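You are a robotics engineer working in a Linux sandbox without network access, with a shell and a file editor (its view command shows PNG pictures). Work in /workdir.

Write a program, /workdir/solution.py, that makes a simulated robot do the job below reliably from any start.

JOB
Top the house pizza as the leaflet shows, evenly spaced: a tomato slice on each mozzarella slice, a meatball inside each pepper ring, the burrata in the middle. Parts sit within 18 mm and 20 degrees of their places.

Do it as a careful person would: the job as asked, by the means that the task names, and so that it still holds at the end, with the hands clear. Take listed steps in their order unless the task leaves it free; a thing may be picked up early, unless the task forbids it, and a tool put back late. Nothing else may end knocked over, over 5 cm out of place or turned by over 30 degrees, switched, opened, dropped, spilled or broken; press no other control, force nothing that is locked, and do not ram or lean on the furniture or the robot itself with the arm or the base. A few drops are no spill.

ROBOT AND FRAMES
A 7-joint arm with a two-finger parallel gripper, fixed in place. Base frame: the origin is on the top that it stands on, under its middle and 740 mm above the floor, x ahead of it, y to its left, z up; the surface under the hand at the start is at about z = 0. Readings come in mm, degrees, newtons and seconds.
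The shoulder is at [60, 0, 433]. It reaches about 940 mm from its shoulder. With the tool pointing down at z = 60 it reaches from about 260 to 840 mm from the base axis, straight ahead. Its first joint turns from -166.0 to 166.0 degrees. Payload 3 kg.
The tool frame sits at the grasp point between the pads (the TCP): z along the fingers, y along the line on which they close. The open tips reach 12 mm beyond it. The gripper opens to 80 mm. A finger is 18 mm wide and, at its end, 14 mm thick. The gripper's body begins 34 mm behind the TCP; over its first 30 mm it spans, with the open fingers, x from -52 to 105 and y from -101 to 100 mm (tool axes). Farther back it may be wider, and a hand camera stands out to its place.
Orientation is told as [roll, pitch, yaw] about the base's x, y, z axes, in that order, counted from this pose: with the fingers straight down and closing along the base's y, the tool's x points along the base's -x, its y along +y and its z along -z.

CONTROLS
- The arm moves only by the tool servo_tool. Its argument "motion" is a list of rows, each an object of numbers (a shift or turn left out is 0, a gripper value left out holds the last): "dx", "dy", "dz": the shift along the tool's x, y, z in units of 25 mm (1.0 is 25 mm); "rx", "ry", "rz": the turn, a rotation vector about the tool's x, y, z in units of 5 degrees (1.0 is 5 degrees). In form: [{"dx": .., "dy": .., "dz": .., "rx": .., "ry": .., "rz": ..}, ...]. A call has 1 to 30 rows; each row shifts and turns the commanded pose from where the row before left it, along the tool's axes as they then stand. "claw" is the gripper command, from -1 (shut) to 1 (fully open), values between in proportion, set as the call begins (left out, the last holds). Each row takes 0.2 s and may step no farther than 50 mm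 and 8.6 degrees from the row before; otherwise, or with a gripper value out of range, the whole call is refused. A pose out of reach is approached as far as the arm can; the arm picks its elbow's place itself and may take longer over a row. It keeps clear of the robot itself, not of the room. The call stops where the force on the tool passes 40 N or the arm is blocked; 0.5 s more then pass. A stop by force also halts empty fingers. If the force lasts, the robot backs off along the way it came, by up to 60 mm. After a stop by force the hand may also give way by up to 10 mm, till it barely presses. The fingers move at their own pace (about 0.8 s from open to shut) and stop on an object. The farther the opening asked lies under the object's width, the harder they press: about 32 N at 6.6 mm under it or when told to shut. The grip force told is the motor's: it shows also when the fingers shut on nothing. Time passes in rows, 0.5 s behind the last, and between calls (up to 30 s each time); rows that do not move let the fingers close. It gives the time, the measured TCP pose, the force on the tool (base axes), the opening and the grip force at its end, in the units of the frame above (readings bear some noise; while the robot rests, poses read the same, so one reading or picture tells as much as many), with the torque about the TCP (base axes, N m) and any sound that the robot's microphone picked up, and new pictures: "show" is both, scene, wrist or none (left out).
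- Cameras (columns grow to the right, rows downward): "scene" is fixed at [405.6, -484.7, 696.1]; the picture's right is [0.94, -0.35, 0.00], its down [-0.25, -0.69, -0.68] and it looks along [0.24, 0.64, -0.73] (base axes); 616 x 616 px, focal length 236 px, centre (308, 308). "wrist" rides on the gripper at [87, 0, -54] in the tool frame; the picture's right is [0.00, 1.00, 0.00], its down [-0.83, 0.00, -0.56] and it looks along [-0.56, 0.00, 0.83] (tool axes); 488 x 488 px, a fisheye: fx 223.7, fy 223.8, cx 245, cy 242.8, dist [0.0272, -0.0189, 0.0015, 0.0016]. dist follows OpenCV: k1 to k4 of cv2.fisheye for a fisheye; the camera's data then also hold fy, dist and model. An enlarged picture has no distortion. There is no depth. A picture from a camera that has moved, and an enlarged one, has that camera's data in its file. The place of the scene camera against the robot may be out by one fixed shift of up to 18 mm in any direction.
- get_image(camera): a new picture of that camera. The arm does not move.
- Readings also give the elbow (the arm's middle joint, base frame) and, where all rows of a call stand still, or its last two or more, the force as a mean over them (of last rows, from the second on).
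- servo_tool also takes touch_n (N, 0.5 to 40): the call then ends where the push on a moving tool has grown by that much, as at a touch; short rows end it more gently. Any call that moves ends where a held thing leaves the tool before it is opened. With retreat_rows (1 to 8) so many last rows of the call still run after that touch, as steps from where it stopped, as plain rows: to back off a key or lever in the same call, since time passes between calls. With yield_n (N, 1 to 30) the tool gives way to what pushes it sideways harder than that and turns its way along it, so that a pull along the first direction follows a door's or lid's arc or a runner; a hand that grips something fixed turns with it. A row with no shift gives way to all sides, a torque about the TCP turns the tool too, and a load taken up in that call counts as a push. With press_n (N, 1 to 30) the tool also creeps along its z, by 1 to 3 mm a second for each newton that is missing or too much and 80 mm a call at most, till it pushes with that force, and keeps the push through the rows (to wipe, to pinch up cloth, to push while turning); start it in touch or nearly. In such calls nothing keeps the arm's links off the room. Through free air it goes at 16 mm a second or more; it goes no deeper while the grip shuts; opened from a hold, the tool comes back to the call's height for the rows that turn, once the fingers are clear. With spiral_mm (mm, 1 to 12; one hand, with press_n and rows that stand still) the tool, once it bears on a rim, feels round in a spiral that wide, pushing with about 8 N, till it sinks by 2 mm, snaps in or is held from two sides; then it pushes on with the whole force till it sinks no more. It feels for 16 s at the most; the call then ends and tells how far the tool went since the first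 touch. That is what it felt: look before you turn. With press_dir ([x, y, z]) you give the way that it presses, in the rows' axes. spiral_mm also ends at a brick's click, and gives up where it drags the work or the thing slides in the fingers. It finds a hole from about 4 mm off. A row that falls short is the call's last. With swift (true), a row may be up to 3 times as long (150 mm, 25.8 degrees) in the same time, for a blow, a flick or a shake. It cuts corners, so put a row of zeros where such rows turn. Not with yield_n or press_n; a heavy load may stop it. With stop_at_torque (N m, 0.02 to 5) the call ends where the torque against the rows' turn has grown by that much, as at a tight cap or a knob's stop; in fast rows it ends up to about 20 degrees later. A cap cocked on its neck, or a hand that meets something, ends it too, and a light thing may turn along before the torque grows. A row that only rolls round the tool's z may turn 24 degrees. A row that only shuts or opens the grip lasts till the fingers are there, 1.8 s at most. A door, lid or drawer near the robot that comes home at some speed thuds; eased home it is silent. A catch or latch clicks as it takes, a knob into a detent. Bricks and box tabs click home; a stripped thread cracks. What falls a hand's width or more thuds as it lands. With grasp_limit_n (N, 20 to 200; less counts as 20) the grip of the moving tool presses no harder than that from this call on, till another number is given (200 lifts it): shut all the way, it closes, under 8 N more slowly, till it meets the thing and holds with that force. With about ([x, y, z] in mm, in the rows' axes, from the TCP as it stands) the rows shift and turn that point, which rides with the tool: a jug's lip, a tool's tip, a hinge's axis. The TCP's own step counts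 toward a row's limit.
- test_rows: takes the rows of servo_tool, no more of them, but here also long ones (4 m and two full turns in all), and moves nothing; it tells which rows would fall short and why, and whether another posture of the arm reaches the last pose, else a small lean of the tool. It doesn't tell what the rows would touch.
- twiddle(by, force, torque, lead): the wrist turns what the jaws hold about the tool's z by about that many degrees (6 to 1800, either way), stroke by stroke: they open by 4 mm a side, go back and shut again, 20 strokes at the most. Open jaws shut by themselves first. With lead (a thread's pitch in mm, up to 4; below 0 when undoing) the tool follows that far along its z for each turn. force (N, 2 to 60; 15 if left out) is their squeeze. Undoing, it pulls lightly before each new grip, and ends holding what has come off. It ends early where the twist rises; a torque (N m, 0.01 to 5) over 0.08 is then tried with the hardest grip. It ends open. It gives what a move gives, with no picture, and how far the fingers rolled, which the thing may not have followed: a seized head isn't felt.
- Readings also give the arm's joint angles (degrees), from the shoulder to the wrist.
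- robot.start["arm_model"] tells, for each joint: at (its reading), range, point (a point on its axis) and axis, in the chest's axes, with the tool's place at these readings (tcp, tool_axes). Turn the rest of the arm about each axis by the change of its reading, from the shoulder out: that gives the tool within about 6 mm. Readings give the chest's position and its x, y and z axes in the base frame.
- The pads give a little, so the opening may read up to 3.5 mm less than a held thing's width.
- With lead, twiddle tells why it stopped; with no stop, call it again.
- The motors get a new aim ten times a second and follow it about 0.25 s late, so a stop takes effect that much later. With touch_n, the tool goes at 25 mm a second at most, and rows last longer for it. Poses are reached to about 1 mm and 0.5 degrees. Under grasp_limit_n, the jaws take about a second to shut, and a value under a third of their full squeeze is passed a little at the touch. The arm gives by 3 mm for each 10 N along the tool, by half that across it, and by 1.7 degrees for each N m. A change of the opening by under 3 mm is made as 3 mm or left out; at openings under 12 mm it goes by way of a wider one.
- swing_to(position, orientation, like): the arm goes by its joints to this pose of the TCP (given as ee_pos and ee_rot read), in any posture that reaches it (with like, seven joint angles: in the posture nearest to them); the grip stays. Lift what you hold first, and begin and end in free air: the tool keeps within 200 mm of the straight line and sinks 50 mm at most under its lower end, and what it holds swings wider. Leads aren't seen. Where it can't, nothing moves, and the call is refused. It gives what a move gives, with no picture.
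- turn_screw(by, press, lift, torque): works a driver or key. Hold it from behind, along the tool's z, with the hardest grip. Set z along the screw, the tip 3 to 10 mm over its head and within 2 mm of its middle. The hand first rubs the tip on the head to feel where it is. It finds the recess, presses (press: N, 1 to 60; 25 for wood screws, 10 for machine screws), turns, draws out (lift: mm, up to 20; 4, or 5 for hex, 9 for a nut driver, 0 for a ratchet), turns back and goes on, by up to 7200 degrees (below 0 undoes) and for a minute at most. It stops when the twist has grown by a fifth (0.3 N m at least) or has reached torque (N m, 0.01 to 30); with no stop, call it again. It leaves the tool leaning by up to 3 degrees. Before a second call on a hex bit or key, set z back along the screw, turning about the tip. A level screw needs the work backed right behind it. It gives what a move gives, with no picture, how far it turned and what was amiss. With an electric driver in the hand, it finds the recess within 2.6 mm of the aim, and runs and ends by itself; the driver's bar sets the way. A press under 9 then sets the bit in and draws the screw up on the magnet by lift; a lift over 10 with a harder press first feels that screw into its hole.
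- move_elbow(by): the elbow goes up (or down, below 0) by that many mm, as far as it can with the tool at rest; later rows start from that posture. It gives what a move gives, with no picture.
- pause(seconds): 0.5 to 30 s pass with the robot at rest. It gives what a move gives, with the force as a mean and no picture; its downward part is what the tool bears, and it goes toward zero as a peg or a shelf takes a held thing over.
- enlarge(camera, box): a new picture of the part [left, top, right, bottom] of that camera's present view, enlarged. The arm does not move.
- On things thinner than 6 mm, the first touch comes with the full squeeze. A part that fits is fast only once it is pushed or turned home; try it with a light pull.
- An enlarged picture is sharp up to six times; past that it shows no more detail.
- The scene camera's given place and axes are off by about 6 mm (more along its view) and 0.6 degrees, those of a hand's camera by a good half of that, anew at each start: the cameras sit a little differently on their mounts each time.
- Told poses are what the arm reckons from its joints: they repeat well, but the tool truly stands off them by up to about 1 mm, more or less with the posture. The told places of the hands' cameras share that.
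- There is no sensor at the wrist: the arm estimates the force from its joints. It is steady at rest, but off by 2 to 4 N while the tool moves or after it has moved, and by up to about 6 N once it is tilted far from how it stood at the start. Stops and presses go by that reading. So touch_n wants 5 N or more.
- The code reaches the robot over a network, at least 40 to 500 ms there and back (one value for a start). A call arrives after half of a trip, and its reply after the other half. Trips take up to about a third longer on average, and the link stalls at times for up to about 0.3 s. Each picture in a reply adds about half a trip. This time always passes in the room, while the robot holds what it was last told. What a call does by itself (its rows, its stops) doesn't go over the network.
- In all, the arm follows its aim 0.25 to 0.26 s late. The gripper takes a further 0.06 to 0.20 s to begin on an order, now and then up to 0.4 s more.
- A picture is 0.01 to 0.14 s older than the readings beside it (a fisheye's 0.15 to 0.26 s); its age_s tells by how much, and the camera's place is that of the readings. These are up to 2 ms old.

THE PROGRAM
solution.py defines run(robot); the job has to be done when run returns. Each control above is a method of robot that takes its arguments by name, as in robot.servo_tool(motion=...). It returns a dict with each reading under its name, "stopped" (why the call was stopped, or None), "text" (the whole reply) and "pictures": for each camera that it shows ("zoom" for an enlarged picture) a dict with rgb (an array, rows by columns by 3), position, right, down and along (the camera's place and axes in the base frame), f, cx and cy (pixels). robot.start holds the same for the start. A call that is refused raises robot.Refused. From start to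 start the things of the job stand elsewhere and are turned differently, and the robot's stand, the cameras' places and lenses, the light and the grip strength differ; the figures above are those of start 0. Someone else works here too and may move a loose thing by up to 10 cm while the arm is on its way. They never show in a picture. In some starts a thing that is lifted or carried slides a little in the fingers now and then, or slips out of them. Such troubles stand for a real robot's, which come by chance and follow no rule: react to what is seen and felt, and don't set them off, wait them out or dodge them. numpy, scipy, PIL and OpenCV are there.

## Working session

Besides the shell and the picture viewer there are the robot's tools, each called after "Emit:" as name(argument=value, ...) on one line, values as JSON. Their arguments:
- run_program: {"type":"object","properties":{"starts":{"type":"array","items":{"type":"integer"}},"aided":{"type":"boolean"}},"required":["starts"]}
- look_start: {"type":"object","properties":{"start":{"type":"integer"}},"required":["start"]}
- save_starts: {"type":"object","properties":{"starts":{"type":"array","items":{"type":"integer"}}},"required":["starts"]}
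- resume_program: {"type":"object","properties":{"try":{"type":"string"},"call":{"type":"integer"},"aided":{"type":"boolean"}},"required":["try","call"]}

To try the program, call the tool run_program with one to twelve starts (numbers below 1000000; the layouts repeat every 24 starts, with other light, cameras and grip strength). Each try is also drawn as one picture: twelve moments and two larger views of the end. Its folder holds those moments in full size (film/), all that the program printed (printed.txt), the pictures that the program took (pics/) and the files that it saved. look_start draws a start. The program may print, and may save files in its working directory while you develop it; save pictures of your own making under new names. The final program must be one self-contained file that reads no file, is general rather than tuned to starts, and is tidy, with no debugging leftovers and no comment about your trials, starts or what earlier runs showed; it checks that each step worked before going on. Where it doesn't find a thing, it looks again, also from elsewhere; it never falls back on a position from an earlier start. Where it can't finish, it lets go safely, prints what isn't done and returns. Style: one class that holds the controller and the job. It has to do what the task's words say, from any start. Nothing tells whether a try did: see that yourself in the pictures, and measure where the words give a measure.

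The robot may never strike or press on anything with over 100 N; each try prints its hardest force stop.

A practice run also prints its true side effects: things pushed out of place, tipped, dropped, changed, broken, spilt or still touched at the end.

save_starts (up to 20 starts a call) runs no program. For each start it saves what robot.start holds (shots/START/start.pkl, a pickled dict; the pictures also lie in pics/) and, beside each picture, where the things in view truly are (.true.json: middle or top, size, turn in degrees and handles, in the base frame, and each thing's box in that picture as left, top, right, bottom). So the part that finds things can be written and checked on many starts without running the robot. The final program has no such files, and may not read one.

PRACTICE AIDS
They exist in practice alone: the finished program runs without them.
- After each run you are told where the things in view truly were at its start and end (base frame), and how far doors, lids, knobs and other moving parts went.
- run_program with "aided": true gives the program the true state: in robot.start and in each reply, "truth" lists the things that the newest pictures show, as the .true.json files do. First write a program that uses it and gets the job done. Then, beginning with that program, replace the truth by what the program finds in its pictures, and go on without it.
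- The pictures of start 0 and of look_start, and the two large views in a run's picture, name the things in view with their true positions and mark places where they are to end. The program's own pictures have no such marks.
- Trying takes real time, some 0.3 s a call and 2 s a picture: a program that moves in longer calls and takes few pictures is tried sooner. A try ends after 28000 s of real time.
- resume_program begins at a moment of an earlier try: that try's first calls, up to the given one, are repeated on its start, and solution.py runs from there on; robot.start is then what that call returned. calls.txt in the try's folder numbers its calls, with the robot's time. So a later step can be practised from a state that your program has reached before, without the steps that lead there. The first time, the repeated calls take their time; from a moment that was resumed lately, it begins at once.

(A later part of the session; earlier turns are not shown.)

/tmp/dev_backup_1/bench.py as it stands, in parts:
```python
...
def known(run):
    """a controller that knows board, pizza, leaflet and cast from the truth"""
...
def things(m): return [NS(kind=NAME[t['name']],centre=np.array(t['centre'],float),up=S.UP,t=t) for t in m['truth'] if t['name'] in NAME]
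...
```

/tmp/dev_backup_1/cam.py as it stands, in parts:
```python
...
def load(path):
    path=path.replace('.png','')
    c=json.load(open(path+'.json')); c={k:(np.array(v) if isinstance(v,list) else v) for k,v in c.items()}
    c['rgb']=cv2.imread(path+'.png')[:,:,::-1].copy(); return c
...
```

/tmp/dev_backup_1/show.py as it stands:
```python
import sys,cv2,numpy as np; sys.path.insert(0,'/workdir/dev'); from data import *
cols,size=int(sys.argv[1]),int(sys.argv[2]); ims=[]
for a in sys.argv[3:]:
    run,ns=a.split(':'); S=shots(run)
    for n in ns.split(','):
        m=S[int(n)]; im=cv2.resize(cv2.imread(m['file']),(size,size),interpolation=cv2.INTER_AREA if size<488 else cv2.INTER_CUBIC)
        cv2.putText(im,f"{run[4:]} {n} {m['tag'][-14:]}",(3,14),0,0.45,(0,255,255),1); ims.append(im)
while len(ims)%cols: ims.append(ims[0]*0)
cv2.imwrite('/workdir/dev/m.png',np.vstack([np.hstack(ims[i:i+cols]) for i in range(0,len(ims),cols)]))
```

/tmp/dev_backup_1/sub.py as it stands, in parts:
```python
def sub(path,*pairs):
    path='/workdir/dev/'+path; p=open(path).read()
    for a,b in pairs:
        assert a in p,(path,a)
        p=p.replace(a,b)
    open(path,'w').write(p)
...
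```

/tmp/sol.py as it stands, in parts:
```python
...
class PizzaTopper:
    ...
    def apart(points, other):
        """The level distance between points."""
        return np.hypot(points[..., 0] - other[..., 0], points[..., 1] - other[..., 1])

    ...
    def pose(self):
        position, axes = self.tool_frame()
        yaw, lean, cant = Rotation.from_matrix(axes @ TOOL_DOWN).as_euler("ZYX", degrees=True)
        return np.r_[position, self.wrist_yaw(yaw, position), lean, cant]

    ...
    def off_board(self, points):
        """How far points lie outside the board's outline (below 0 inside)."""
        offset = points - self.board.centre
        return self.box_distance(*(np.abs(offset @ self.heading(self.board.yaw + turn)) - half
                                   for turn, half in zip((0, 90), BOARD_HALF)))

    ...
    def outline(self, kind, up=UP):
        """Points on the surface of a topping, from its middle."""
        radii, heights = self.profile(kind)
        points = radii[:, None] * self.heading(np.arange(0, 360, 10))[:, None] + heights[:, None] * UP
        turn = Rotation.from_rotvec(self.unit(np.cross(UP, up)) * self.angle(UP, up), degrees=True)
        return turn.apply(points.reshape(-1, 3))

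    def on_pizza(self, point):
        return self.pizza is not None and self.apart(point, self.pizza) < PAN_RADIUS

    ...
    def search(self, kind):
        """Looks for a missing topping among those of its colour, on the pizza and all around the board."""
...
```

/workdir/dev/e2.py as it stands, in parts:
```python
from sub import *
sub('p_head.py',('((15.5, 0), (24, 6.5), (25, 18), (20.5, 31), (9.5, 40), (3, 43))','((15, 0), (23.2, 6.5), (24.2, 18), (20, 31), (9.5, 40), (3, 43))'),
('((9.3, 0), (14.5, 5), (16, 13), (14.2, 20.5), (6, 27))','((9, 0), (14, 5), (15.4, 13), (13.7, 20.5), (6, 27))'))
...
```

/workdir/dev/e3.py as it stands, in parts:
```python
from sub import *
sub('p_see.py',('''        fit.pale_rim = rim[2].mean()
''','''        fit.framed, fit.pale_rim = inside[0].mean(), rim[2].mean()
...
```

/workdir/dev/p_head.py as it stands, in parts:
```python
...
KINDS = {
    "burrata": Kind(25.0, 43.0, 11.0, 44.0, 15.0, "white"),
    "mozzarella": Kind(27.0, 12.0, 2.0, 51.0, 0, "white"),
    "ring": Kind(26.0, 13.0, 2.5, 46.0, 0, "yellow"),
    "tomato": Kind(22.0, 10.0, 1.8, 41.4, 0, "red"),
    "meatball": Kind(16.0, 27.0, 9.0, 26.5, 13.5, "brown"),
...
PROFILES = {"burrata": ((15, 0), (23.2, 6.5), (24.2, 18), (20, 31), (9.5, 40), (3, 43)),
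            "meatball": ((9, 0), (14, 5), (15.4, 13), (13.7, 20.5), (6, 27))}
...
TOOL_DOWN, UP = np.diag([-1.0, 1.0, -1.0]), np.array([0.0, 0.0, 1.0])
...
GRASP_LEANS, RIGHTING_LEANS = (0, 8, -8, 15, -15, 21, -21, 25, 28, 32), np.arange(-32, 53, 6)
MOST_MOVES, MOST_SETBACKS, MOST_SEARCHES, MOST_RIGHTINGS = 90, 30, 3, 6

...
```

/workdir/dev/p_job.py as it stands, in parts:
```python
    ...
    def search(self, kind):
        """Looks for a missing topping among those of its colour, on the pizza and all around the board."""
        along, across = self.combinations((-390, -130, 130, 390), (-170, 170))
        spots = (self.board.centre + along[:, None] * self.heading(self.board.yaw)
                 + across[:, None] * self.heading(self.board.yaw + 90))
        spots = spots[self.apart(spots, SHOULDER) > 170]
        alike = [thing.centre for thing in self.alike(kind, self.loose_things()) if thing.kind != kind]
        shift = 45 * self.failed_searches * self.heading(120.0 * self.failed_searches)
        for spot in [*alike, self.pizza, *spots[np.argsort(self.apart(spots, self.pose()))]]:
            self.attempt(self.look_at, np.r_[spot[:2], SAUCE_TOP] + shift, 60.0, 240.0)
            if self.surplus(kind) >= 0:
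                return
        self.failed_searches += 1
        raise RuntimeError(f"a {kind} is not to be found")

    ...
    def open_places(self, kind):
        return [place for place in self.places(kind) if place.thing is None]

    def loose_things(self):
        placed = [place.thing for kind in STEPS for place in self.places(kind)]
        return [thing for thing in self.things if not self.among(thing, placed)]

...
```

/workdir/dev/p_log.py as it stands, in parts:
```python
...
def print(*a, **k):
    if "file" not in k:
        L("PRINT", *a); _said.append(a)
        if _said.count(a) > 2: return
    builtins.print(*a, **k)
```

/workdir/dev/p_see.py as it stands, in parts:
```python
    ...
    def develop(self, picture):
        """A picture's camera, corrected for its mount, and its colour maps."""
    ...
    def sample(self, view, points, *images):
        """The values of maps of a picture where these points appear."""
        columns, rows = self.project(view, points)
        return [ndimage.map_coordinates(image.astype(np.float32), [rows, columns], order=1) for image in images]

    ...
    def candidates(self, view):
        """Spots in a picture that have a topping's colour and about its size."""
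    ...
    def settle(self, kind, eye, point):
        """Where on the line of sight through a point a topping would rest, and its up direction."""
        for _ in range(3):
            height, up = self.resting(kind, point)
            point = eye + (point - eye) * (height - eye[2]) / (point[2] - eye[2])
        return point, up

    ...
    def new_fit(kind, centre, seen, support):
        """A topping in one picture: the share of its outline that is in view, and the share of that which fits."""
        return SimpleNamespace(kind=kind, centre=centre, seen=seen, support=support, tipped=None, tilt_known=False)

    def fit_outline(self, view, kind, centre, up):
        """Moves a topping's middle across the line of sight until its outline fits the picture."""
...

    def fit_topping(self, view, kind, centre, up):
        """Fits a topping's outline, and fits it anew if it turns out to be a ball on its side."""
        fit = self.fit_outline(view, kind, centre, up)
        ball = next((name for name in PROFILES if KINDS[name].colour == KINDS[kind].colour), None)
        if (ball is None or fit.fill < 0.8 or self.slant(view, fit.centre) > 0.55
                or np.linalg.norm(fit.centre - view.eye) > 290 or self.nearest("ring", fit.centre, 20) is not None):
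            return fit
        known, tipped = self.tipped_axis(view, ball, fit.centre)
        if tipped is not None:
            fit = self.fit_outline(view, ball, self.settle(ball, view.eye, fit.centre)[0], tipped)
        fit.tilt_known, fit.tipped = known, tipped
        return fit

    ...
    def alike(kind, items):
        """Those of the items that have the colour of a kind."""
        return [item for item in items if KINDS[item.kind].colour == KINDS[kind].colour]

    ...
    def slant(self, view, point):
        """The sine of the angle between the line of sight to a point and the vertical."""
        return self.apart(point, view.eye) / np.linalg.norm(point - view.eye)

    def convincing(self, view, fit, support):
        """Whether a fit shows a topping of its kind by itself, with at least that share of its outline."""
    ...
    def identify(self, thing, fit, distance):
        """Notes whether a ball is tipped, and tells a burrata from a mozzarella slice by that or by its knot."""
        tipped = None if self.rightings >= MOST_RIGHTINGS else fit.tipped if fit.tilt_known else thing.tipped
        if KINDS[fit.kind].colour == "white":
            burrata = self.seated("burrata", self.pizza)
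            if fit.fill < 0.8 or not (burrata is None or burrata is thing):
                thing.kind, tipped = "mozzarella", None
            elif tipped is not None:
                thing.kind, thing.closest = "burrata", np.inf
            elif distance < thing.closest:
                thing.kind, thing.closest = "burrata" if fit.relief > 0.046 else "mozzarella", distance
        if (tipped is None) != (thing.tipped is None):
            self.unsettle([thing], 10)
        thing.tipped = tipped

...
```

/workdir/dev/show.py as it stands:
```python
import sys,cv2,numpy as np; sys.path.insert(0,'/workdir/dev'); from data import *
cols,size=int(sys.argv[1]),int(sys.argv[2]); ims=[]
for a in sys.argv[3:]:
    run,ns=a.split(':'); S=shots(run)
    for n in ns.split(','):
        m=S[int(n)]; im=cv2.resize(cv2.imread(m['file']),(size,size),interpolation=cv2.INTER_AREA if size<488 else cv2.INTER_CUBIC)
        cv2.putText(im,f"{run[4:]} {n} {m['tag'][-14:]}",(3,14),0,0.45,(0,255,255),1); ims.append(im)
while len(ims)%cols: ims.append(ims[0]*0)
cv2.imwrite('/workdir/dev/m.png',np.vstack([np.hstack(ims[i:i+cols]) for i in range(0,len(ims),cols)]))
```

```bash
cd /workdir/runs && grep -l "REPEAT\|FREE\|STEP" */log.txt; for f in $(grep -l REPEAT */log.txt | tail -2); do echo $f; grep REPEAT $f | cut -c1-170 | head -18; done; python - <<'E'
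import glob,re
# free-air closings: any reading under the opening asked
n=0;bad=[]
for f in sorted(glob.glob('/workdir/runs/02[4-9]*/log.txt')):
    last=80
    for l in open(f):
        m=re.search(r'set_opening \(([\d.]+)\).*w=([\d.]+) g=([\d.]+)',l)
        if m:
            a,w,g=map(float,m.groups())
            if a not in (51.0,41.4,44.0,46.0,26.5,50.5,40.9,45.5,44.2,43.5,42.2,26.0,24.7,49.2,39.6) and a<last-3:
                n+=1
                if abs(w-a)>1.5: bad.append((f.split('/')[3],last,a,w,g))
            last=w
print(n,bad)
E
```

```text
022_start10/log.txt
022_start14/log.txt
022_start2/log.txt
022_start9/log.txt
023_start14/log.txt
023_start9/log.txt
023_start14/log.txt
REPEAT moz 52.0 52.2/1.8>52.2/1.1 50.5/1.9>50.2/1.6 50.2/0.9>50.2/1.0 50.5/2.2>53.2/0.0 50.5/1.9>53.2/0.1 50.0/1.6>53.0/0.0
REPEAT moz 51.0 50.0/1.9>49.8/1.7 49.8/2.0>49.8/2.7 51.5/1.9>51.2/2.3 50.0/3.1>50.0/2.1 49.8/1.9>49.8/2.1 51.2/1.9>51.2/2.0
REPEAT moz 50.0 49.5/1.5>49.5/2.7 49.8/3.0>49.8/3.1 50.2/2.8>50.5/2.6 49.5/2.3>49.5/2.5 42.5/10.9>50.2/1.3 49.5/2.7>49.5/2.6
REPEAT moz 52.0 50.5/1.9>50.5/1.4 50.8/1.3>50.8/0.7 52.0/1.1>52.0/0.9 52.0/0.7>52.0/0.9 50.8/2.0>50.8/1.0 52.0/1.3>52.0/0.8
REPEAT moz 51.0 51.0/0.4>51.2/1.0 50.0/0.8>50.0/0.7 50.2/1.6>50.0/1.3 49.8/1.7>49.8/1.1 51.0/0.9>51.0/1.4 51.0/0.7>51.0/0.7
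REPEAT moz 50.0 49.0/1.8>49.0/2.0 50.0/1.6>50.0/1.1 48.5/3.7>50.0/0.4 49.0/0.9>49.0/1.6 49.2/1.2>49.2/0.9 49.0/1.1>49.0/1.5
REPEAT moz 52.0 52.2/1.4>52.0/1.4 50.2/0.5>50.2/1.0 50.5/1.8>50.5/0.8 50.8/1.3>50.5/1.1 51.8/0.9>51.8/0.9 52.0/0.6>52.0/0.7
REPEAT moz 51.0 50.5/1.1>50.5/0.9 50.8/1.0>50.8/0.6 51.0/0.6>51.0/0.7 51.0/0.7>51.0/0.3 50.5/0.3>50.5/1.4 49.8/1.9>49.5/1.3
REPEAT moz 50.0 50.0/1.7>50.0/0.6 50.2/1.0>50.2/1.2 49.5/2.5>46.2/22.1 49.5/0.9>49.5/0.8 49.2/1.4>49.0/1.5 49.2/1.5>49.2/1.1
REPEAT tom 42.0 40.8/2.2>40.5/1.3 41.8/0.8>41.8/0.2 41.8/0.7>41.8/0.4 42.0/1.1>42.0/0.8 40.2/1.6>40.2/1.6 40.8/1.8>40.5/1.6
REPEAT tom 41.0 40.8/0.8>40.8/1.1 41.0/1.4>41.0/1.3 40.0/1.4>40.0/1.9 39.8/2.3>39.8/2.2 41.0/1.1>41.0/1.4 40.0/1.9>40.0/1.2
REPEAT tom 40.0 40.2/1.5>40.2/1.7 32.5/10.0>40.0/0.6 40.0/0.7>40.0/0.0 40.2/0.5>40.2/0.6 40.5/0.3>40.2/0.8 40.2/0.1>40.2/0.6
REPEAT tom 42.0 40.5/2.2>43.2/0.1 40.2/1.6>43.0/0.0 40.2/1.5>43.0/0.0 43.0/0.1>36.2/16.6 41.8/0.2>41.8/0.1 42.0/0.6>42.0/0.1
REPEAT tom 41.0 41.0/0.7>41.0/0.0 41.0/0.3>41.0/0.1 41.2/0.1>41.2/0.1 41.2/0.1>41.2/0.0 41.2/0.1>41.2/0.0 41.2/0.0>41.2/0.0
REPEAT tom 40.0 38.2/0.7>38.2/0.7 38.5/2.1>41.2/0.2 38.2/1.4>38.2/1.2 38.2/1.2>41.2/0.0 41.2/0.0>39.5/0.9 39.8/0.9>39.8/1.5
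REPEAT tom 42.0 41.8/0.3>42.0/0.6 42.0/1.1>42.0/0.8 40.2/1.2>40.2/1.1 40.8/1.3>40.8/1.6 42.0/1.0>42.0/0.7 42.0/0.4>42.0/1.4
REPEAT tom 41.0 40.5/1.2>40.5/1.2 40.0/1.7>40.0/1.9 39.8/1.5>39.8/1.3 41.0/1.4>41.0/1.1 40.5/1.2>40.5/0.7 40.0/1.4>40.0/1.7
REPEAT tom 40.0 36.0/4.0>36.0/24.1 38.8/2.2>38.8/1.6 39.8/0.4>40.0/1.0 40.0/1.3>40.0/1.1 38.5/2.8>38.5/1.8 38.5/1.5>38.5/1.4
023_start9/log.txt
REPEAT moz 52.0 50.4/1.6>50.4/1.1 51.7/0.6>52.0/1.0 50.7/1.3>50.4/1.0 50.4/1.0>50.4/1.1 50.4/1.2>50.4/0.4 50.4/1.7>50.2/0.7
REPEAT moz 51.0 50.7/2.0>50.2/0.8 50.2/1.4>50.2/0.9 50.2/1.3>50.2/1.4 50.2/1.1>50.2/0.7 50.2/0.7>50.2/0.7 50.2/0.8>50.2/1.1
REPEAT moz 50.0 48.6/2.9>49.9/1.4 49.1/1.4>49.1/2.1 48.6/2.8>50.4/2.2 43.7/9.4>49.7/2.3 50.2/2.1>50.2/1.6 43.4/9.7>48.4/23.8
REPEAT moz 52.0 52.0/1.3>52.0/0.2 52.0/0.6>52.0/0.1 51.7/0.6>51.7/0.5 52.0/0.6>52.0/1.0 51.7/0.0>51.7/0.1 52.8/0.9>52.8/1.2
REPEAT moz 51.0 50.7/0.2>50.7/0.8 50.7/0.3>50.7/0.6 51.5/0.5>51.5/1.1 51.5/0.0>51.5/0.5 51.5/0.6>51.5/0.8 51.2/0.0>51.2/0.8
REPEAT moz 50.0 50.2/0.1>50.2/0.0 50.2/0.2>50.2/0.1 50.2/0.8>49.9/0.1 49.9/0.3>49.9/0.0 49.9/0.4>49.9/0.1 49.9/0.3>49.9/0.0
REPEAT moz 52.0 52.0/0.7>52.0/0.4 50.7/1.1>50.7/1.2 51.7/0.9>51.7/0.1 52.0/1.1>52.0/1.0 50.7/1.4>50.4/1.3 51.7/1.3>51.7/0.6
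REPEAT moz 51.0 51.2/0.6>51.0/0.7 50.2/0.7>49.9/1.2 50.7/1.7>50.2/1.0 49.9/1.5>49.9/1.5 51.2/1.7>51.0/0.3 50.2/1.2>50.2/1.6
REPEAT moz 50.0 48.6/2.1>48.4/2.0 48.6/2.6>48.4/2.0 48.6/1.8>48.6/2.1 50.2/1.9>49.9/1.2 43.9/11.2>50.2/0.7 48.9/1.9>48.9/1.8
REPEAT tom 42.0 42.1/0.6>42.1/0.7 40.6/2.4>40.3/1.3 40.3/1.1>40.3/1.2 40.6/1.5>40.3/0.9 40.6/1.0>40.3/0.7 40.6/1.3>40.3/1.1
REPEAT tom 41.0 40.3/2.2>40.3/1.2 40.3/0.9>40.3/1.0 40.3/1.5>40.3/1.0 40.3/1.7>40.3/1.3 40.3/2.3>39.8/1.5 40.3/1.4>40.3/1.2
REPEAT tom 40.0 34.1/10.9>40.0/1.2 39.0/1.6>39.0/1.3 39.3/1.3>39.3/1.0 39.0/0.4>39.0/1.2 39.0/0.8>39.0/1.4 39.0/1.2>39.0/1.8
REPEAT tom 42.0 40.6/2.1>40.3/0.8 40.3/1.1>40.3/1.0 40.8/2.4>40.3/1.2 40.6/2.2>40.3/1.2 40.3/1.1>40.3/0.8 40.3/1.3>40.3/1.1
REPEAT tom 41.0 40.3/0.9>40.0/1.3 40.6/2.4>40.0/1.3 40.0/2.1>39.8/1.1 40.3/0.9>40.0/1.5 40.3/1.1>40.0/1.1 40.0/1.7>39.8/1.5
REPEAT tom 40.0 34.3/12.1>40.3/1.4 40.0/0.1>35.6/15.7 40.0/1.3>40.0/1.0 40.0/0.8>40.0/2.1 39.5/1.7>39.3/1.6 39.5/1.7>39.3/1.4
REPEAT tom 42.0 40.3/1.2>40.3/1.1 42.4/0.2>40.8/2.6 40.3/1.3>40.3/1.6 40.6/1.4>40.3/1.1 40.3/1.0>40.3/1.1 40.3/1.3>40.3/0.5
REPEAT tom 41.0 40.6/1.8>40.3/1.7 40.3/1.4>40.0/1.7 40.3/1.5>40.0/1.2 40.3/0.8>40.3/1.2 40.3/1.3>40.3/1.9 35.6/2.6>41.1/1.2
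REPEAT tom 40.0 36.4/2.0>39.8/5.1 40.0/1.3>40.0/1.0 33.5/10.1>39.8/0.3 39.5/2.7>39.0/1.2 39.0/1.4>39.0/1.6 33.5/10.7>40.3/1.4
92 [('024_start1', 58.2, 41.0, 38.6, 2.4), ('024_start4', 59.1, 41.0, 33.6, 10.3), ('024_start8', 58.2, 41.0, 39.3, 2.0), ('025_start16', 58.0, 41.0, 43.7, 0.0), ('025_start17', 58.5, 41.0, 34.8, 9.7), ('026_start18', 58.1, 41.0, 34.6, 9.4), ('026_start20', 59.2, 41.0, 39.4, 3.3), ('026_start23', 58.1, 41.0, 39.4, 2.5)]
```

```bash
cd /workdir/dev && sed -n 1,75p ../runs/028_start53/log.txt | sed 's/^ *//; s/\.0\b//g; s/, /,/g' | grep -v "^route\|^wait" | cut -c1-170 | head -60; cat why.py | head -30
```

```text
> survey () t=0
picture 0 survey/find_board [289.8,380.3,389.7,0,0,-0.1]
picture 1 survey [345.5,496.2,390.5,0,0,-0.1]
picture 2 survey [278.9,643.7,389.6,89.5,-0.2,-0]
straighten [43,0,26,125,0,55,-111] -> [43,0,26,125,0,55,-111] [251.4,496,390.2,179.7,0.3,-0.1] None 1.5 0.4
picture 3 survey [251.4,496,390.2,179.7,0.3,-0.1]
picture 4 survey [302,293.3,390.4,236.6,-0.2,0.3]
MAP board [300,499.4,0] 90 pizza [305.1,499.9,0] leaflet [114.1,492.6,0] [88.3,0,0] top 180 mount [1.2,-0.8,0.7,-0.1,0.1,-0] {'burrata': -1,'mozzarella': 1}
<mozzarella [229.4,306.6,18]> <mozzarella [316.9,305.7,18]> <mozzarella [404.8,306.8,18]> <ring [404.3,695.5,18.5]> <ring [229.6,696.7,18.5]> <ring [316.7,694.7,18.5]> <t
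> search (burrata) t=21.3
> look_at ([229.4,306.6,23],60,240) t=21.3
straighten [39,-5,39,166,9,19,-91] -> [72,-4,4,166,0,18,-85] [146.6,336.7,208.8,160.2,0.2,-0.1] None 2.1 0.6
picture 5 search/look_at/look [146.6,336.8,208.9,160.2,0.2,-0.1]
> look_at ([316.9,305.7,23],60,240) t=35.8
picture 6 search/look_at/look [235.5,334.9,208.9,159.8,0.2,0]
> look_at ([404.8,306.8,23],60,240) t=38.6
picture 7 search/look_at/look [323,336.3,209.1,159.9,0.1,0.1]
> look_at ([121.2,785.3,23],60,240) t=41.3
picture 8 search/look_at/look [79.7,710.7,209.9,239.6,-0.1,-0.3]
FORGOT <mozzarella [120.6,786.2,12.1]> err [-108.4,480.2,-5.9,0]
> look_at ([305.1,499.9,23],60,240) t=46.5
picture 9 search/look_at/look [262,425,209.2,240.2,0,0.3]
> look_at ([470,369.4,23],60,240) t=51.4
picture 10 search/look_at/look [402.8,312.9,208.1,220,0.1,-0.3]
> look_at ([130,369.4,23],60,240) t=54.6
straighten [69,-22,26,166,17,35,-120] -> [91,-20,1,166,1,34,-109] [49.6,340,279.8,200.1,0.1,-0.2] None 1.7 0.6
picture 11 search/look_at/look [49.5,339.9,279.8,200.1,0,-0.2]
> look_at ([470,109.4,23],60,240) t=61.3
straighten [51,-7,-42,167,-15,19,-176] -> [19,-6,-6,167,-1,18,-185] [387.5,79.5,210,199.8,0,-0.2] None 2.2 0.5
picture 12 search/look_at/look [387.6,79.6,210.1,199.8,0,-0.2]
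> look_at ([470,629.4,23],60,240) t=69.2
picture 13 search/look_at/look [387.3,598.8,209.6,200.2,0.2,-0]
> look_at ([130,629.4,23],60,240) t=74.8
picture 14 search/look_at/look [48.7,599.7,279.2,200,-0.3,0.1]
> look_at ([470.1,889.4,23],60,240) t=79.7
picture 15 search/look_at/look [379.6,774.5,183.2,219.9,20.2,0.1]
> look_at ([130.1,889.4,23],60,240) t=84.7
picture 16 search/look_at/look [104.4,783.3,209.2,239.9,-0.2,0]
! search RuntimeError a burrata is not to be found
PRINT Setback: a burrata is not to be found.
picture 17 look [104.4,783.3,209.2,239.9,-0.2,0]
> search (burrata) t=89.7
> look_at ([206.7,345.1,23],60,240) t=89.7
picture 18 search/look_at/look [120.5,344.3,209.3,180.3,0.1,0.1]
> look_at ([294.4,344,23],60,240) t=96.5
picture 19 search/look_at/look [207.7,343.1,208.9,179.9,0.1,0.1]
> look_at ([382.5,345.3,23],60,240) t=99.3
picture 20 search/look_at/look [295.6,345.5,208.4,179.9,-0.2,-0.2]
> look_at ([282.6,538.9,23],60,240) t=102
picture 21 search/look_at/look [195,538.8,208.9,179.9,0.2,0.2]
> look_at ([107.6,928.4,23],60,240) t=105.4
picture 22 search/look_at/look [114.6,835,182.9,260,19.9,-0.1]
NEW <burrata [123.3,780.3,24.2]> err [2.3,-1.7,2.2,0]
plan_grasp (<burrata [123.3,780.3,24.2]>) -> (48.9,[124.2,779.3,25.6,0,15,7],64) cpu=0.3
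"""why.py run:n:x,y : the fits near a point"""
from bench import *
for a in sys.argv[1:]:
    run,ns,p=a.split(':'); P=np.r_[np.array(p.split(','),float)[:2],20]; c,M=known(run)
    for n in ns.split(','):
        m=M[int(n)]; c.reading=m; v=c.develop(cam.load(m['file']))
        for kind,pt in c.candidates(v):
            pt,up=c.settle(kind,v.eye,pt)
            if c.apart(pt,P)<45:
                f=c.fit_topping(v,kind,pt,up); x,y=c.project(v,f.centre)
                print(run,n,kind,f.centre.round(),'px',round(float(np.hypot(x-244,y-243))),'slant %.2f'%c.slant(v,f.centre),{k:np.round(np.asarray(x,float),2).tolist() if x is not None else x for k,x in vars(f).items() if k not in('centre','kind')},c.convincing(v,f,0.65))
```

```bash
cd /workdir/dev && OMP_NUM_THREADS=1 python why.py 028_start53:2,3,8,13,14,16,17,22:121,782 2>&1 | cut -c1-300; python show.py 4 400 028_start53:8,14,16,22
```

```text
028_start53 2 mozzarella [124. 785.  12.] px 76 slant 0.54 {'seen': 1.0, 'support': 0.96, 'tipped': None, 'tilt_known': 0.0, 'relief': 0.04, 'fill': 1.0, 'framed': 1.0, 'pale_rim': 1.0, 'contrast': 0.86, 'ground': 0.98} True
028_start53 3 mozzarella [121. 788.  12.] px 123 slant 0.64 {'seen': 1.0, 'support': 1.0, 'tipped': None, 'tilt_known': 0.0, 'relief': 0.05, 'fill': 1.0, 'framed': 1.0, 'pale_rim': 1.0, 'contrast': 1.02, 'ground': 0.98} True
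028_start53 13 mozzarella [103. 788.   6.] px 148 slant 0.84 {'seen': 0.5, 'support': 0.92, 'tipped': None, 'tilt_known': 0.0, 'relief': 0.06, 'fill': 1.0, 'framed': 0.6, 'pale_rim': 1.0, 'contrast': 0.93, 'ground': 0.97} False
028_start53 16 mozzarella [120. 782.   4.] px 68 slant 0.30 {'seen': 1.0, 'support': 0.5, 'tipped': None, 'tilt_known': 0.0, 'relief': 0.05, 'fill': 1.0, 'framed': 1.0, 'pale_rim': 0.99, 'contrast': 0.99, 'ground': 0.99} False
028_start53 17 mozzarella [120. 782.   4.] px 68 slant 0.30 {'seen': 1.0, 'support': 0.48, 'tipped': None, 'tilt_known': 0.0, 'relief': 0.07, 'fill': 1.0, 'framed': 1.0, 'pale_rim': 0.99, 'contrast': 1.11, 'ground': 0.99} False
028_start53 22 mozzarella [120. 773.   5.] px 47 slant 0.44 {'seen': 0.56, 'support': 0.85, 'tipped': None, 'tilt_known': 0.0, 'relief': 0.15, 'fill': 1.0, 'framed': 0.75, 'pale_rim': 0.94, 'contrast': 0.84, 'ground': 0.98} True
```

View /workdir/dev/m.png

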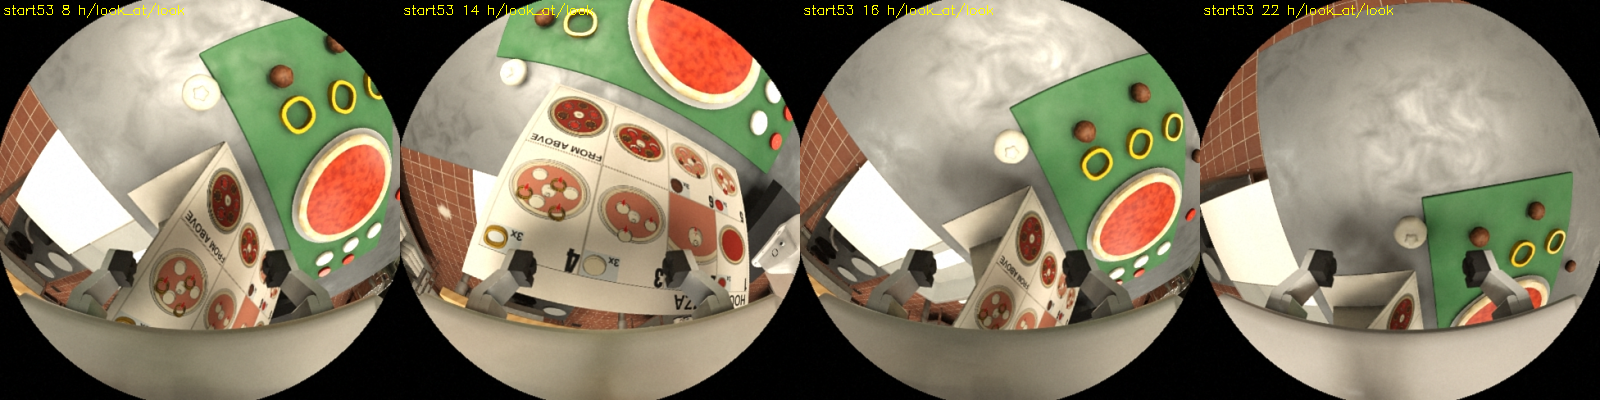

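```bash
cd /workdir/dev && cat bench.py | head -50; cat > t14.py <<'E'
from bench import *
run='028_start53'; c,M=known(run); P=np.array([121.,782,22])
for n in (2,3,8,14,16,17,22):
    m=M[n]; c.reading=m; v=c.develop(cam.load(m['file']))
    for kind in ('mozzarella','burrata'):
        pt,up=c.settle(kind,v.eye,P)
        for u in (up,UP):
            f=c.fit_outline(v,kind,pt,u)
            print(n,kind,np.round(u,2),f.centre.round(),'seen %.2f sup %.2f rel %.3f con %.2f'%(f.seen,f.support,f.relief,f.contrast))
    print('   cand',[ (k,p.round().tolist()) for k,p in c.candidates(v) if c.apart(p,P)<45])
E
OMP_NUM_THREADS=1 python t14.py
```

```text
import sys,os,glob,pickle,time; sys.path.insert(0,'/workdir/dev'); from data import *; import cv2
from types import SimpleNamespace as NS
from scipy import optimize
from scipy.spatial.transform import Rotation as Rot
src=''.join(open(f'/workdir/dev/{p}.py').read() for p in('p_head','p_motion','p_see','p_job'))
import types; S=types.ModuleType('S'); exec(compile(src,'sol','exec'),S.__dict__); open('/tmp/sol.py','w').write(src)
def known(run):
    """a controller that knows board, pizza, leaflet and cast from the truth"""
    M=shots(run); c=S.PizzaTopper(NS(start={}))
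    for m in M[:8]:
        for t in m['truth']:
            if t['name']=='topping board': c.board=NS(centre=np.r_[t['centre'][:2],0.],yaw=t['yaw'])
            if t['name']=='sauced pizza': c.pizza=np.r_[t['centre'][:2],0.]
            if 'leaflet' in t['name']:
                back=c.heading(t['yaw']+90); c.leaflet=NS(foot=np.r_[t['centre'][:2],0.]-back*96.5,axes=np.c_[c.heading(t['yaw']),back,S.UP])
    L=[]
    for m in M[2:5]:
        v=c.develop(cam.load(m["file"])); g,(cl,*l)=c.overhead(v,c.board.centre,450,10,v.clear,*np.moveaxis(v.logs,-1,0)); o=c.off_board(g)
        L.append(np.stack(l,-1)[(cl>.99)&(o>15)&(o<90)])
    L=np.vstack(L); L-=L.mean(1,keepdims=True); c.colour_cast=np.median(L,0).astype('f')
    return c,M
def things(m): return [NS(kind=NAME[t['name']],centre=np.array(t['centre'],float),up=S.UP,t=t) for t in m['truth'] if t['name'] in NAME]
RUNS=sorted(glob.glob('/workdir/runs/01[5-8]*'))Traceback (most recent call last):
  File "/workdir/dev/t14.py", line 7, in <module>
    for u in (up,UP):
                 ^^
NameError: name 'UP' is not defined. Did you mean: 'P'?
```

```bash
cd /workdir/dev && sed -i 's/(up,UP)/(up,S.UP)/' t14.py && OMP_NUM_THREADS=1 python t14.py
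```

```text
2 mozzarella [0. 0. 1.] [121. 788.   3.] seen 1.00 sup 0.98 rel 0.053 con 0.83
2 mozzarella [0. 0. 1.] [121. 788.   3.] seen 1.00 sup 0.98 rel 0.053 con 0.83
2 burrata [-0.18  0.    0.98] [124. 780.  22.] seen 1.00 sup 1.00 rel 0.042 con 0.84
2 burrata [0. 0. 1.] [124. 781.  22.] seen 1.00 sup 1.00 rel 0.042 con 0.84
   cand [('mozzarella', [126.0, 780.0, 22.0])]
3 mozzarella [0. 0. 1.] [117. 792.   3.] seen 1.00 sup 1.00 rel 0.053 con 1.01
3 mozzarella [0. 0. 1.] [117. 792.   3.] seen 1.00 sup 1.00 rel 0.053 con 1.01
3 burrata [-0.19  0.    0.98] [124. 782.  23.] seen 1.00 sup 1.00 rel 0.049 con 1.02
3 burrata [0. 0. 1.] [124. 782.  23.] seen 1.00 sup 1.00 rel 0.049 con 1.01
   cand [('mozzarella', [126.0, 781.0, 22.0])]
8 mozzarella [-0.25  0.    0.97] [122. 786.  12.] seen 1.00 sup 0.38 rel 0.020 con 0.22
8 mozzarella [0. 0. 1.] [122. 786.  12.] seen 1.00 sup 0.38 rel 0.018 con 0.23
8 burrata [-0.16  0.    0.99] [120. 782.  23.] seen 1.00 sup 0.69 rel 0.018 con 0.22
8 burrata [0. 0. 1.] [121. 782.  23.] seen 1.00 sup 0.71 rel 0.018 con 0.22
   cand []
14 mozzarella [-0.25  0.    0.97] [123. 789.  13.] seen 1.00 sup 0.54 rel 0.010 con 0.45
14 mozzarella [0. 0. 1.] [122. 790.  13.] seen 1.00 sup 0.48 rel 0.010 con 0.45
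14 burrata [-0.16  0.    0.99] [121. 782.  23.] seen 1.00 sup 0.85 rel 0.012 con 0.36
14 burrata [0. 0. 1.] [121. 782.  23.] seen 1.00 sup 0.83 rel 0.012 con 0.36
   cand []
16 mozzarella [-0.24  0.    0.97] [119. 784.  10.] seen 1.00 sup 0.48 rel 0.050 con 0.98
16 mozzarella [0. 0. 1.] [120. 785.  10.] seen 1.00 sup 0.46 rel 0.052 con 0.99
16 burrata [-0.16  0.    0.99] [120. 782.  23.] seen 1.00 sup 0.98 rel 0.044 con 0.97
16 burrata [0. 0. 1.] [120. 782.  23.] seen 1.00 sup 0.96 rel 0.043 con 0.97
   cand [('mozzarella', [120.0, 781.0, 22.0])]
17 mozzarella [-0.24  0.    0.97] [119. 784.  10.] seen 1.00 sup 0.46 rel 0.071 con 1.09
17 mozzarella [0. 0. 1.] [121. 785.  10.] seen 1.00 sup 0.46 rel 0.075 con 1.09
17 burrata [-0.16  0.    0.99] [120. 783.  23.] seen 1.00 sup 0.98 rel 0.069 con 1.11
17 burrata [0. 0. 1.] [120. 782.  23.] seen 1.00 sup 0.96 rel 0.069 con 1.11
   cand [('mozzarella', [120.0, 781.0, 22.0])]
22 mozzarella [-0.25  0.    0.97] [122. 776.  13.] seen 0.56 sup 0.74 rel 0.144 con 0.85
22 mozzarella [0. 0. 1.] [121. 775.  13.] seen 0.56 sup 0.74 rel 0.145 con 0.86
22 burrata [-0.16  0.    0.99] [119. 781.  24.] seen 0.56 sup 0.96 rel 0.149 con 0.80
22 burrata [0. 0. 1.] [120. 781.  24.] seen 0.56 sup 0.93 rel 0.149 con 0.80
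   cand [('mozzarella', [120.0, 779.0, 22.0])]
```

```bash
cd /workdir/dev && cat > t15.py <<'E'
from bench import *
from multiprocessing import Pool
def one(run):
    c,M=known(run); out=[]
    for n,m in enumerate(M):
        if m.get('held') or n==0: continue
        T=things(m); W=[t for t in T if t.kind in('mozzarella','burrata') and not any(o.kind=='tomato' and c.apart(o.centre,t.centre)<25 for o in T)]
        if n>14: W=[t for t in W if not c.on_pizza(t.centre) or n%4==0]
        if not W: continue
        c.reading=m; v=c.develop(cam.load(m['file']))
        for t in W:
            if c.slant(v,t.centre)>S.MOST_SLANT or c.sample(v,t.centre[None],v.clear)[0]<.5: continue
            r=dict(run=run,n=n,kind=t.kind,d=np.linalg.norm(t.centre-v.eye),slant=c.slant(v,t.centre),at=t.centre,off=c.off_board(t.centre),pz=c.on_pizza(t.centre))
            for k in('mozzarella','burrata'):
                f=c.fit_outline(v,k,*c.settle(k,v.eye,t.centre)); r[k]=f; r['c'+k]=c.convincing(v,f,0.0)
            out.append(r)
    return out
if __name__=='__main__':
    runs=[os.path.basename(r) for r in sorted(glob.glob('/workdir/runs/02[4-9]*')) if not r.endswith('start0')]
    with Pool(2) as p: R=sum(p.map(one,runs),[])
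    pickle.dump(R,open('/tmp/white.pkl','wb')); print(len(R))
E
time OMP_NUM_THREADS=1 python t15.py && cat > t16.py <<'E'
import pickle,numpy as np
R=[r for r in pickle.load(open('/tmp/white.pkl','rb')) if r['cmozzarella'] or r['cburrata']]
for lo,hi in((0,200),(200,290),(290,400),(400,900)):
    for k in('mozzarella','burrata'):
        Q=[r for r in R if r['kind']==k and lo<r['d']<=hi]
        dm=np.array([r['burrata'].support-r['mozzarella'].support for r in Q]); rel=np.array([r[k].relief for r in Q])
        own=np.array([r[k].support for r in Q]); ms=np.array([r['mozzarella'].support for r in Q])
        P=(0,1,5,50,95,99,100)
        print(lo,hi,k[:4],len(Q),'diff',np.percentile(dm,P).round(2),'relief',np.percentile(rel,P).round(3),'own<.65 %.2f as-mozz<.65 %.2f'%((own<.65).mean(),(ms<.65).mean()))
E
python t16.py
```

```text
1486
0 200 mozz 345 diff [-0.6  -0.49 -0.4   0.    0.    0.06  0.15] relief [0.005 0.007 0.01  0.017 0.036 0.042 0.049] own<.65 0.00 as-mozz<.65 0.00
0 200 burr 250 diff [-0.24 -0.14 -0.02  0.    0.3   0.46  0.65] relief [0.06  0.075 0.082 0.12  0.249 0.411 0.503] own<.65 0.01 as-mozz<.65 0.04
200 290 mozz 269 diff [-0.65 -0.55 -0.48 -0.1   0.02  0.08  0.19] relief [0.003 0.005 0.006 0.013 0.034 0.054 0.102] own<.65 0.00 as-mozz<.65 0.00
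200 290 burr 23 diff [0.   0.   0.   0.   0.52 0.59 0.6 ] relief [0.044 0.048 0.062 0.086 0.143 0.149 0.149] own<.65 0.00 as-mozz<.65 0.13
290 400 mozz 57 diff [-0.52 -0.52 -0.5  -0.33 -0.02  0.05  0.05] relief [0.004 0.005 0.007 0.018 0.05  0.065 0.066] own<.65 0.02 as-mozz<.65 0.02
290 400 burr 4 diff [0.02 0.02 0.03 0.14 0.29 0.31 0.31] relief [0.012 0.015 0.026 0.111 0.153 0.159 0.16 ] own<.65 0.00 as-mozz<.65 0.25
400 900 mozz 380 diff [-0.54 -0.32 -0.19  0.    0.06  0.17  0.25] relief [0.003 0.004 0.006 0.012 0.026 0.08  0.097] own<.65 0.02 as-mozz<.65 0.02
400 900 burr 126 diff [0.   0.   0.   0.   0.08 0.24 0.42] relief [0.027 0.035 0.043 0.075 0.11  0.122 0.129] own<.65 0.00 as-mozz<.65 0.01
real	0m23.309s
user	0m41.748s
sys	0m1.582s
```

```bash
cd /workdir/dev && cat > t17.py <<'E'
import pickle,numpy as np
R=[r for r in pickle.load(open('/tmp/white.pkl','rb')) if r['cmozzarella'] or r['cburrata']]
b=np.array([r['kind']=='burrata' for r in R]); d=np.array([r['d'] for r in R])
dm=np.array([r['burrata'].support-r['mozzarella'].support for r in R])
best=[max((r['mozzarella'],r['burrata']),key=lambda f:f.support) for r in R]
rel=np.array([f.relief for f in best]); con=np.array([f.contrast for f in best])
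for w in(0,0.03,0.06,0.1,0.15,0.2):
    print(w,[(t,int(((rel+w*dm>t)&~b).sum()),int(((rel+w*dm<=t)&b).sum()),int((((rel+w*dm>t)!=b)&(d<290)).sum())) for t in(0.04,0.046,0.052)])
s=rel+0.1*dm
for k,sel in(('mozz',~b&(d<290)),('burr',b&(d<290))): print(k,np.sort(s[sel])[[0,1,2,3,-4,-3,-2,-1]].round(3),np.sort(rel[sel])[[0,1,2,3,-4,-3,-2,-1]].round(3))
for r,x,y,z in zip(R,s,rel,dm):
    if r['d']<290 and (x>0.046)!=(r['kind']=='burrata'): print(r['run'],r['n'],r['kind'],round(r['d']),round(r['slant'],2),r['at'],round(y,3),round(z,2),r['mozzarella'].seen)
E
python t17.py; grep -n "def seated" -A14 p_job.py; grep -n "def nearest" -A6 p_job.py; sed -n 68,82p p_job.py
```

```text
0 [(0.04, 30, 3, 12), (0.046, 22, 9, 9), (0.052, 15, 14, 5)]
0.03 [(0.04, 20, 3, 7), (0.046, 12, 8, 2), (0.052, 12, 13, 2)]
0.06 [(0.04, 16, 3, 5), (0.046, 11, 8, 2), (0.052, 9, 13, 1)]
0.1 [(0.04, 13, 2, 3), (0.046, 9, 8, 1), (0.052, 8, 13, 1)]
0.15 [(0.04, 16, 2, 4), (0.046, 11, 7, 2), (0.052, 8, 12, 1)]
0.2 [(0.04, 21, 2, 5), (0.046, 14, 7, 2), (0.052, 11, 12, 2)]
mozz [-0.043 -0.041 -0.041 -0.04   0.04   0.041  0.042  0.098] [0.003 0.003 0.003 0.005 0.054 0.056 0.087 0.102]
burr [0.058 0.07  0.071 0.072 0.426 0.429 0.433 0.483] [0.044 0.058 0.06  0.067 0.408 0.414 0.419 0.493]
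029_start87 28 mozzarella 238 0.6 [185. 500.  29.] 0.102 -0.04 1.0
85:    def seated(self, kind, point, within=PLACE_TOLERANCE):
86-        """The topping that sits upright at a point; one that was once found amiss has to sit closer."""
87-        thing = self.nearest(kind, point, within)
88-        if thing is None or thing.tipped is not None or (thing.tries and self.apart(thing.centre, point) > within - 3):
89-            return None
90-        return thing
91-
92-    def places(self, kind):
93-        """The leaflet's places for a topping, each with what lies beneath it and what fills it."""
94-        places = []
95-        for angle in STEPS[kind]:
96-            point = self.plan_point(angle)
97-            beneath = self.seated(BENEATH.get(kind), point)
98-            if beneath is None:
99-                thing = None if kind in BENEATH else self.seated(kind, point)
81:    def nearest(self, kind, point, within):
82-        near = [thing for thing in self.things if thing.kind == kind and self.apart(thing.centre, point) < within]
83-        return min(near, key=lambda thing: self.apart(thing.centre, point), default=None)
84-
85-    def seated(self, kind, point, within=PLACE_TOLERANCE):
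86-        """The topping that sits upright at a point; one that was once found amiss has to sit closer."""
87-        thing = self.nearest(kind, point, within)
                self.travel(pose)
                pictures.append(self.take_picture())
            self.map_out(pictures)
        except RuntimeError:
            self.leaflet = None
            self.failed_searches += 1
            raise

    # ---------------------------------------------------------------- the plan

    def plan_point(self, angle):
        return self.pizza if angle is None else self.pizza + PLAN_RADIUS * self.heading(self.plan_top + angle)

    def nearest(self, kind, point, within):
        near = [thing for thing in self.things if thing.kind == kind and self.apart(thing.centre, point) < within]
```

```bash
cd /workdir/dev && cp p_see.py /tmp/p_see_before.py && cp p_job.py /tmp/p_job_before.py && python - <<'E'
from sub import *
sub('p_see.py',
('''        return SimpleNamespace(kind=kind, centre=centre, seen=seen, support=support, tipped=None, tilt_known=False)
''','''        return SimpleNamespace(kind=kind, centre=centre, seen=seen, support=support, roundness=0.0,
                               tipped=None, tilt_known=False)
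'''),
('''    def fit_topping(self, view, kind, centre, up):
        """Fits a topping's outline, and fits it anew if it turns out to be a ball on its side."""
        fit = self.fit_outline(view, kind, centre, up)
        ball = next((name for name in PROFILES if KINDS[name].colour == KINDS[kind].colour), None)
''','''    def slice_or_ball(self, view, centre):
        """The better fit of a white topping, noting by how much the burrata's outline beats the slice's."""
        flat, ball = (self.fit_outline(view, kind, *self.settle(kind, view.eye, centre))
                      for kind in ("mozzarella", "burrata"))
        flat.roundness = ball.roundness = ball.support - flat.support
        return ball if ball.roundness > 0 else flat

    def fit_topping(self, view, kind, centre, up):
        """Fits a topping's outline, and fits it anew if it turns out to be a ball on its side."""
        fit = self.fit_outline(view, kind, centre, up)
        ball = next((name for name in PROFILES if KINDS[name].colour == KINDS[kind].colour), None)
        if ball == "burrata" and fit.fill > 0.8 and self.open_places(ball):
            rival = self.slice_or_ball(view, centre)
            fit = rival if rival.support > fit.support + 0.1 else fit
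            fit.roundness = rival.roundness
'''),
('''        """Notes whether a ball is tipped, and tells a burrata from a mozzarella slice by that or by its knot."""''',
 '''        """Notes whether a ball is tipped, and tells the burrata from a slice by that, or by knot and outline."""'''),
('''                thing.kind, thing.closest = "burrata" if fit.relief > 0.046 else "mozzarella", distance
''','''                thing.kind = "burrata" if fit.relief + 0.1 * fit.roundness > 0.046 else "mozzarella"
                thing.closest = distance
'''))
sub('p_job.py',
('''        alike = [thing.centre for thing in self.alike(kind, self.loose_things()) if thing.kind != kind]
''','''        mistakable = [thing for thing in self.alike(kind, self.loose_things()) if thing.kind != kind]
        for thing in mistakable:
            thing.closest *= 2
'''),
('''        for spot in [*alike, self.pizza, *spots[np.argsort(self.apart(spots, self.pose()))]]:
''','''        spots = spots[np.argsort(self.apart(spots, self.pose()))]
        for spot in [*(thing.centre for thing in mistakable), self.pizza, *spots]:
'''))
sub('p_head.py',('90, 30, 3, 6','90, 30, 4, 6'))
E
cat replay.py | head -40
```

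```text
"""Replays the pictures of a run through the perception and compares with the truth."""
from bench import *
import multiprocessing as mp
def work(run):
    k,M=known(run); c=S.PizzaTopper(NS(start={})); out=[]; E=[]
    c.board=NS(centre=k.board.centre+[10,-12,0],yaw=k.board.yaw+2)
    SV=[m for m in M if m['tag']=='survey'][:4]; t0=time.time()
    c.map_out([cam.load(m['file']) for m in SV]); world=[]
    for m in SV:
        for t in things(m):
            if not any(c.apart(t.centre,w.centre)<5 for w in world): world.append(t)
    def compare(world,n,limit):
        for t in c.things:
            d=[c.apart(t.centre,w.centre) if w.kind==t.kind else 999 for w in world]+[999]
            if min(d)>limit: out.append(f"{n}:false {t.kind} {t.centre.round()} {min(d):.0f}")
        for w in world:
            if c.nearest(w.kind,w.centre,limit) is None: out.append(f"{n}:missing {w.kind} {w.centre}")
    compare(world,'survey',7)
    err=np.array([c.nearest(w.kind,w.centre,7).centre-w.centre for w in world if c.nearest(w.kind,w.centre,7)])
    head=f"{run[-11:]} {time.time()-t0:.0f}s n={len(c.things)} mean {err.mean(0).round(1)} max {np.abs(err).max(0).round(1)} board {(c.board.centre-k.board.centre)[:2].round(1)} {c.wrap(c.board.yaw-k.board.yaw,180):.1f} pizza {(c.pizza-k.pizza)[:2].round(1)} mount {c.mount_error.round(2)}"
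    last=None; t0=time.time(); n=0
    for m in M[SV[-1]['n']+1:]:
        c.reading=m; p,A=c.tool_frame(); T=things(m); h=m['held']
        if h and not any(t.kind==h['kind'] and np.linalg.norm(t.centre-p-A@h['offset'])<16 for t in T):
            if c.held is None and last_t is not None: c.things=[t for t in c.things if t is not last_t]
            c.held=None; continue
        if h and c.held is None:
            off=np.array(h['offset']); c.held=NS(kind=h['kind'],offset=off,outline=off+c.outline(h['kind'],A@h['up'])@A)
            c.things=[t for t in c.things if t is not last_t]; c.touched=True; c.unsettle(c.things,1.5)
        if not h and c.held is not None:
            if 'put' in m['tag']:
                t=min([t for t in T if t.kind==c.held.kind],key=lambda t:c.apart(t.centre,p+A@S.CAMERA)); c.unsettle(c.things,1.5); c.things.append(c.new_thing(t.kind,t.centre+[1.5,-1.5,0],6,0))
            c.held=None
        if p[2]<60 or 'survey' in m['tag'] or (last is not None and np.linalg.norm(p-last)<8 and h): continue
        last=p; before=list(c.things); piz=c.pizza
        c.take_picture=lambda:cam.load(m['file']); c.look(); n+=1
        if piz is not c.pizza: out.append(f"{m['n']}:pizza {c.pizza-k.pizza}")
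        if h: T=[t for t in T if np.linalg.norm(t.centre-p-A@h['offset'])>16]
        dist=lambda t:min([c.apart(t.centre,w.centre) for w in T if w.kind==t.kind]+[999])
        for t in before:
```

```bash
cd /workdir/dev && tail -12 replay.py | cut -c1-200; time OMP_NUM_THREADS=1 timeout 560 python replay.py '02[89]' 2>&1 | cut -c1-210 | head -60
```

```text
            w=min([w for w in T if w.kind==last_t.kind] or T,key=lambda w:c.apart(last_t.centre,w.centre)); e=last_t.centre-w.centre; y=np.radians(c.pose()[3])
            E.append((last_t.kind,e[0]*np.cos(y)+e[1]*np.sin(y),-e[0]*np.sin(y)+e[1]*np.cos(y),e[2],0))
    a=np.array([e[1:] for e in E] or [[0]*4])
    return head+f"\n     {(time.time()-t0)/max(n,1):.2f}s grasp mean {a.mean(0).round(1)} max {np.abs(a).max(0).round(1)} mount {c.mount_error.round(2)}"+''.join('\n     '+o for o in out[:9]),E
if __name__=='__main__':
    runs=[r for r in RUNS if any(r.endswith('start'+a) or a in r[-14:-7] and len(a)==3 for a in sys.argv[1:])] if sys.argv[1:] else RUNS
    with mp.Pool(2) as P: R=P.map(work,runs,1)
    for r,_ in R: print(r)
    E=sum([e for _,e in R],[])
    for k in S.KINDS:
        a=np.array([e[1:] for e in E if e[0]==k])
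        if len(a): print(k,len(a),np.median(a,0).round(1),a.std(0).round(1))
real	0m0.437s
user	0m0.392s
sys	0m0.052s
```

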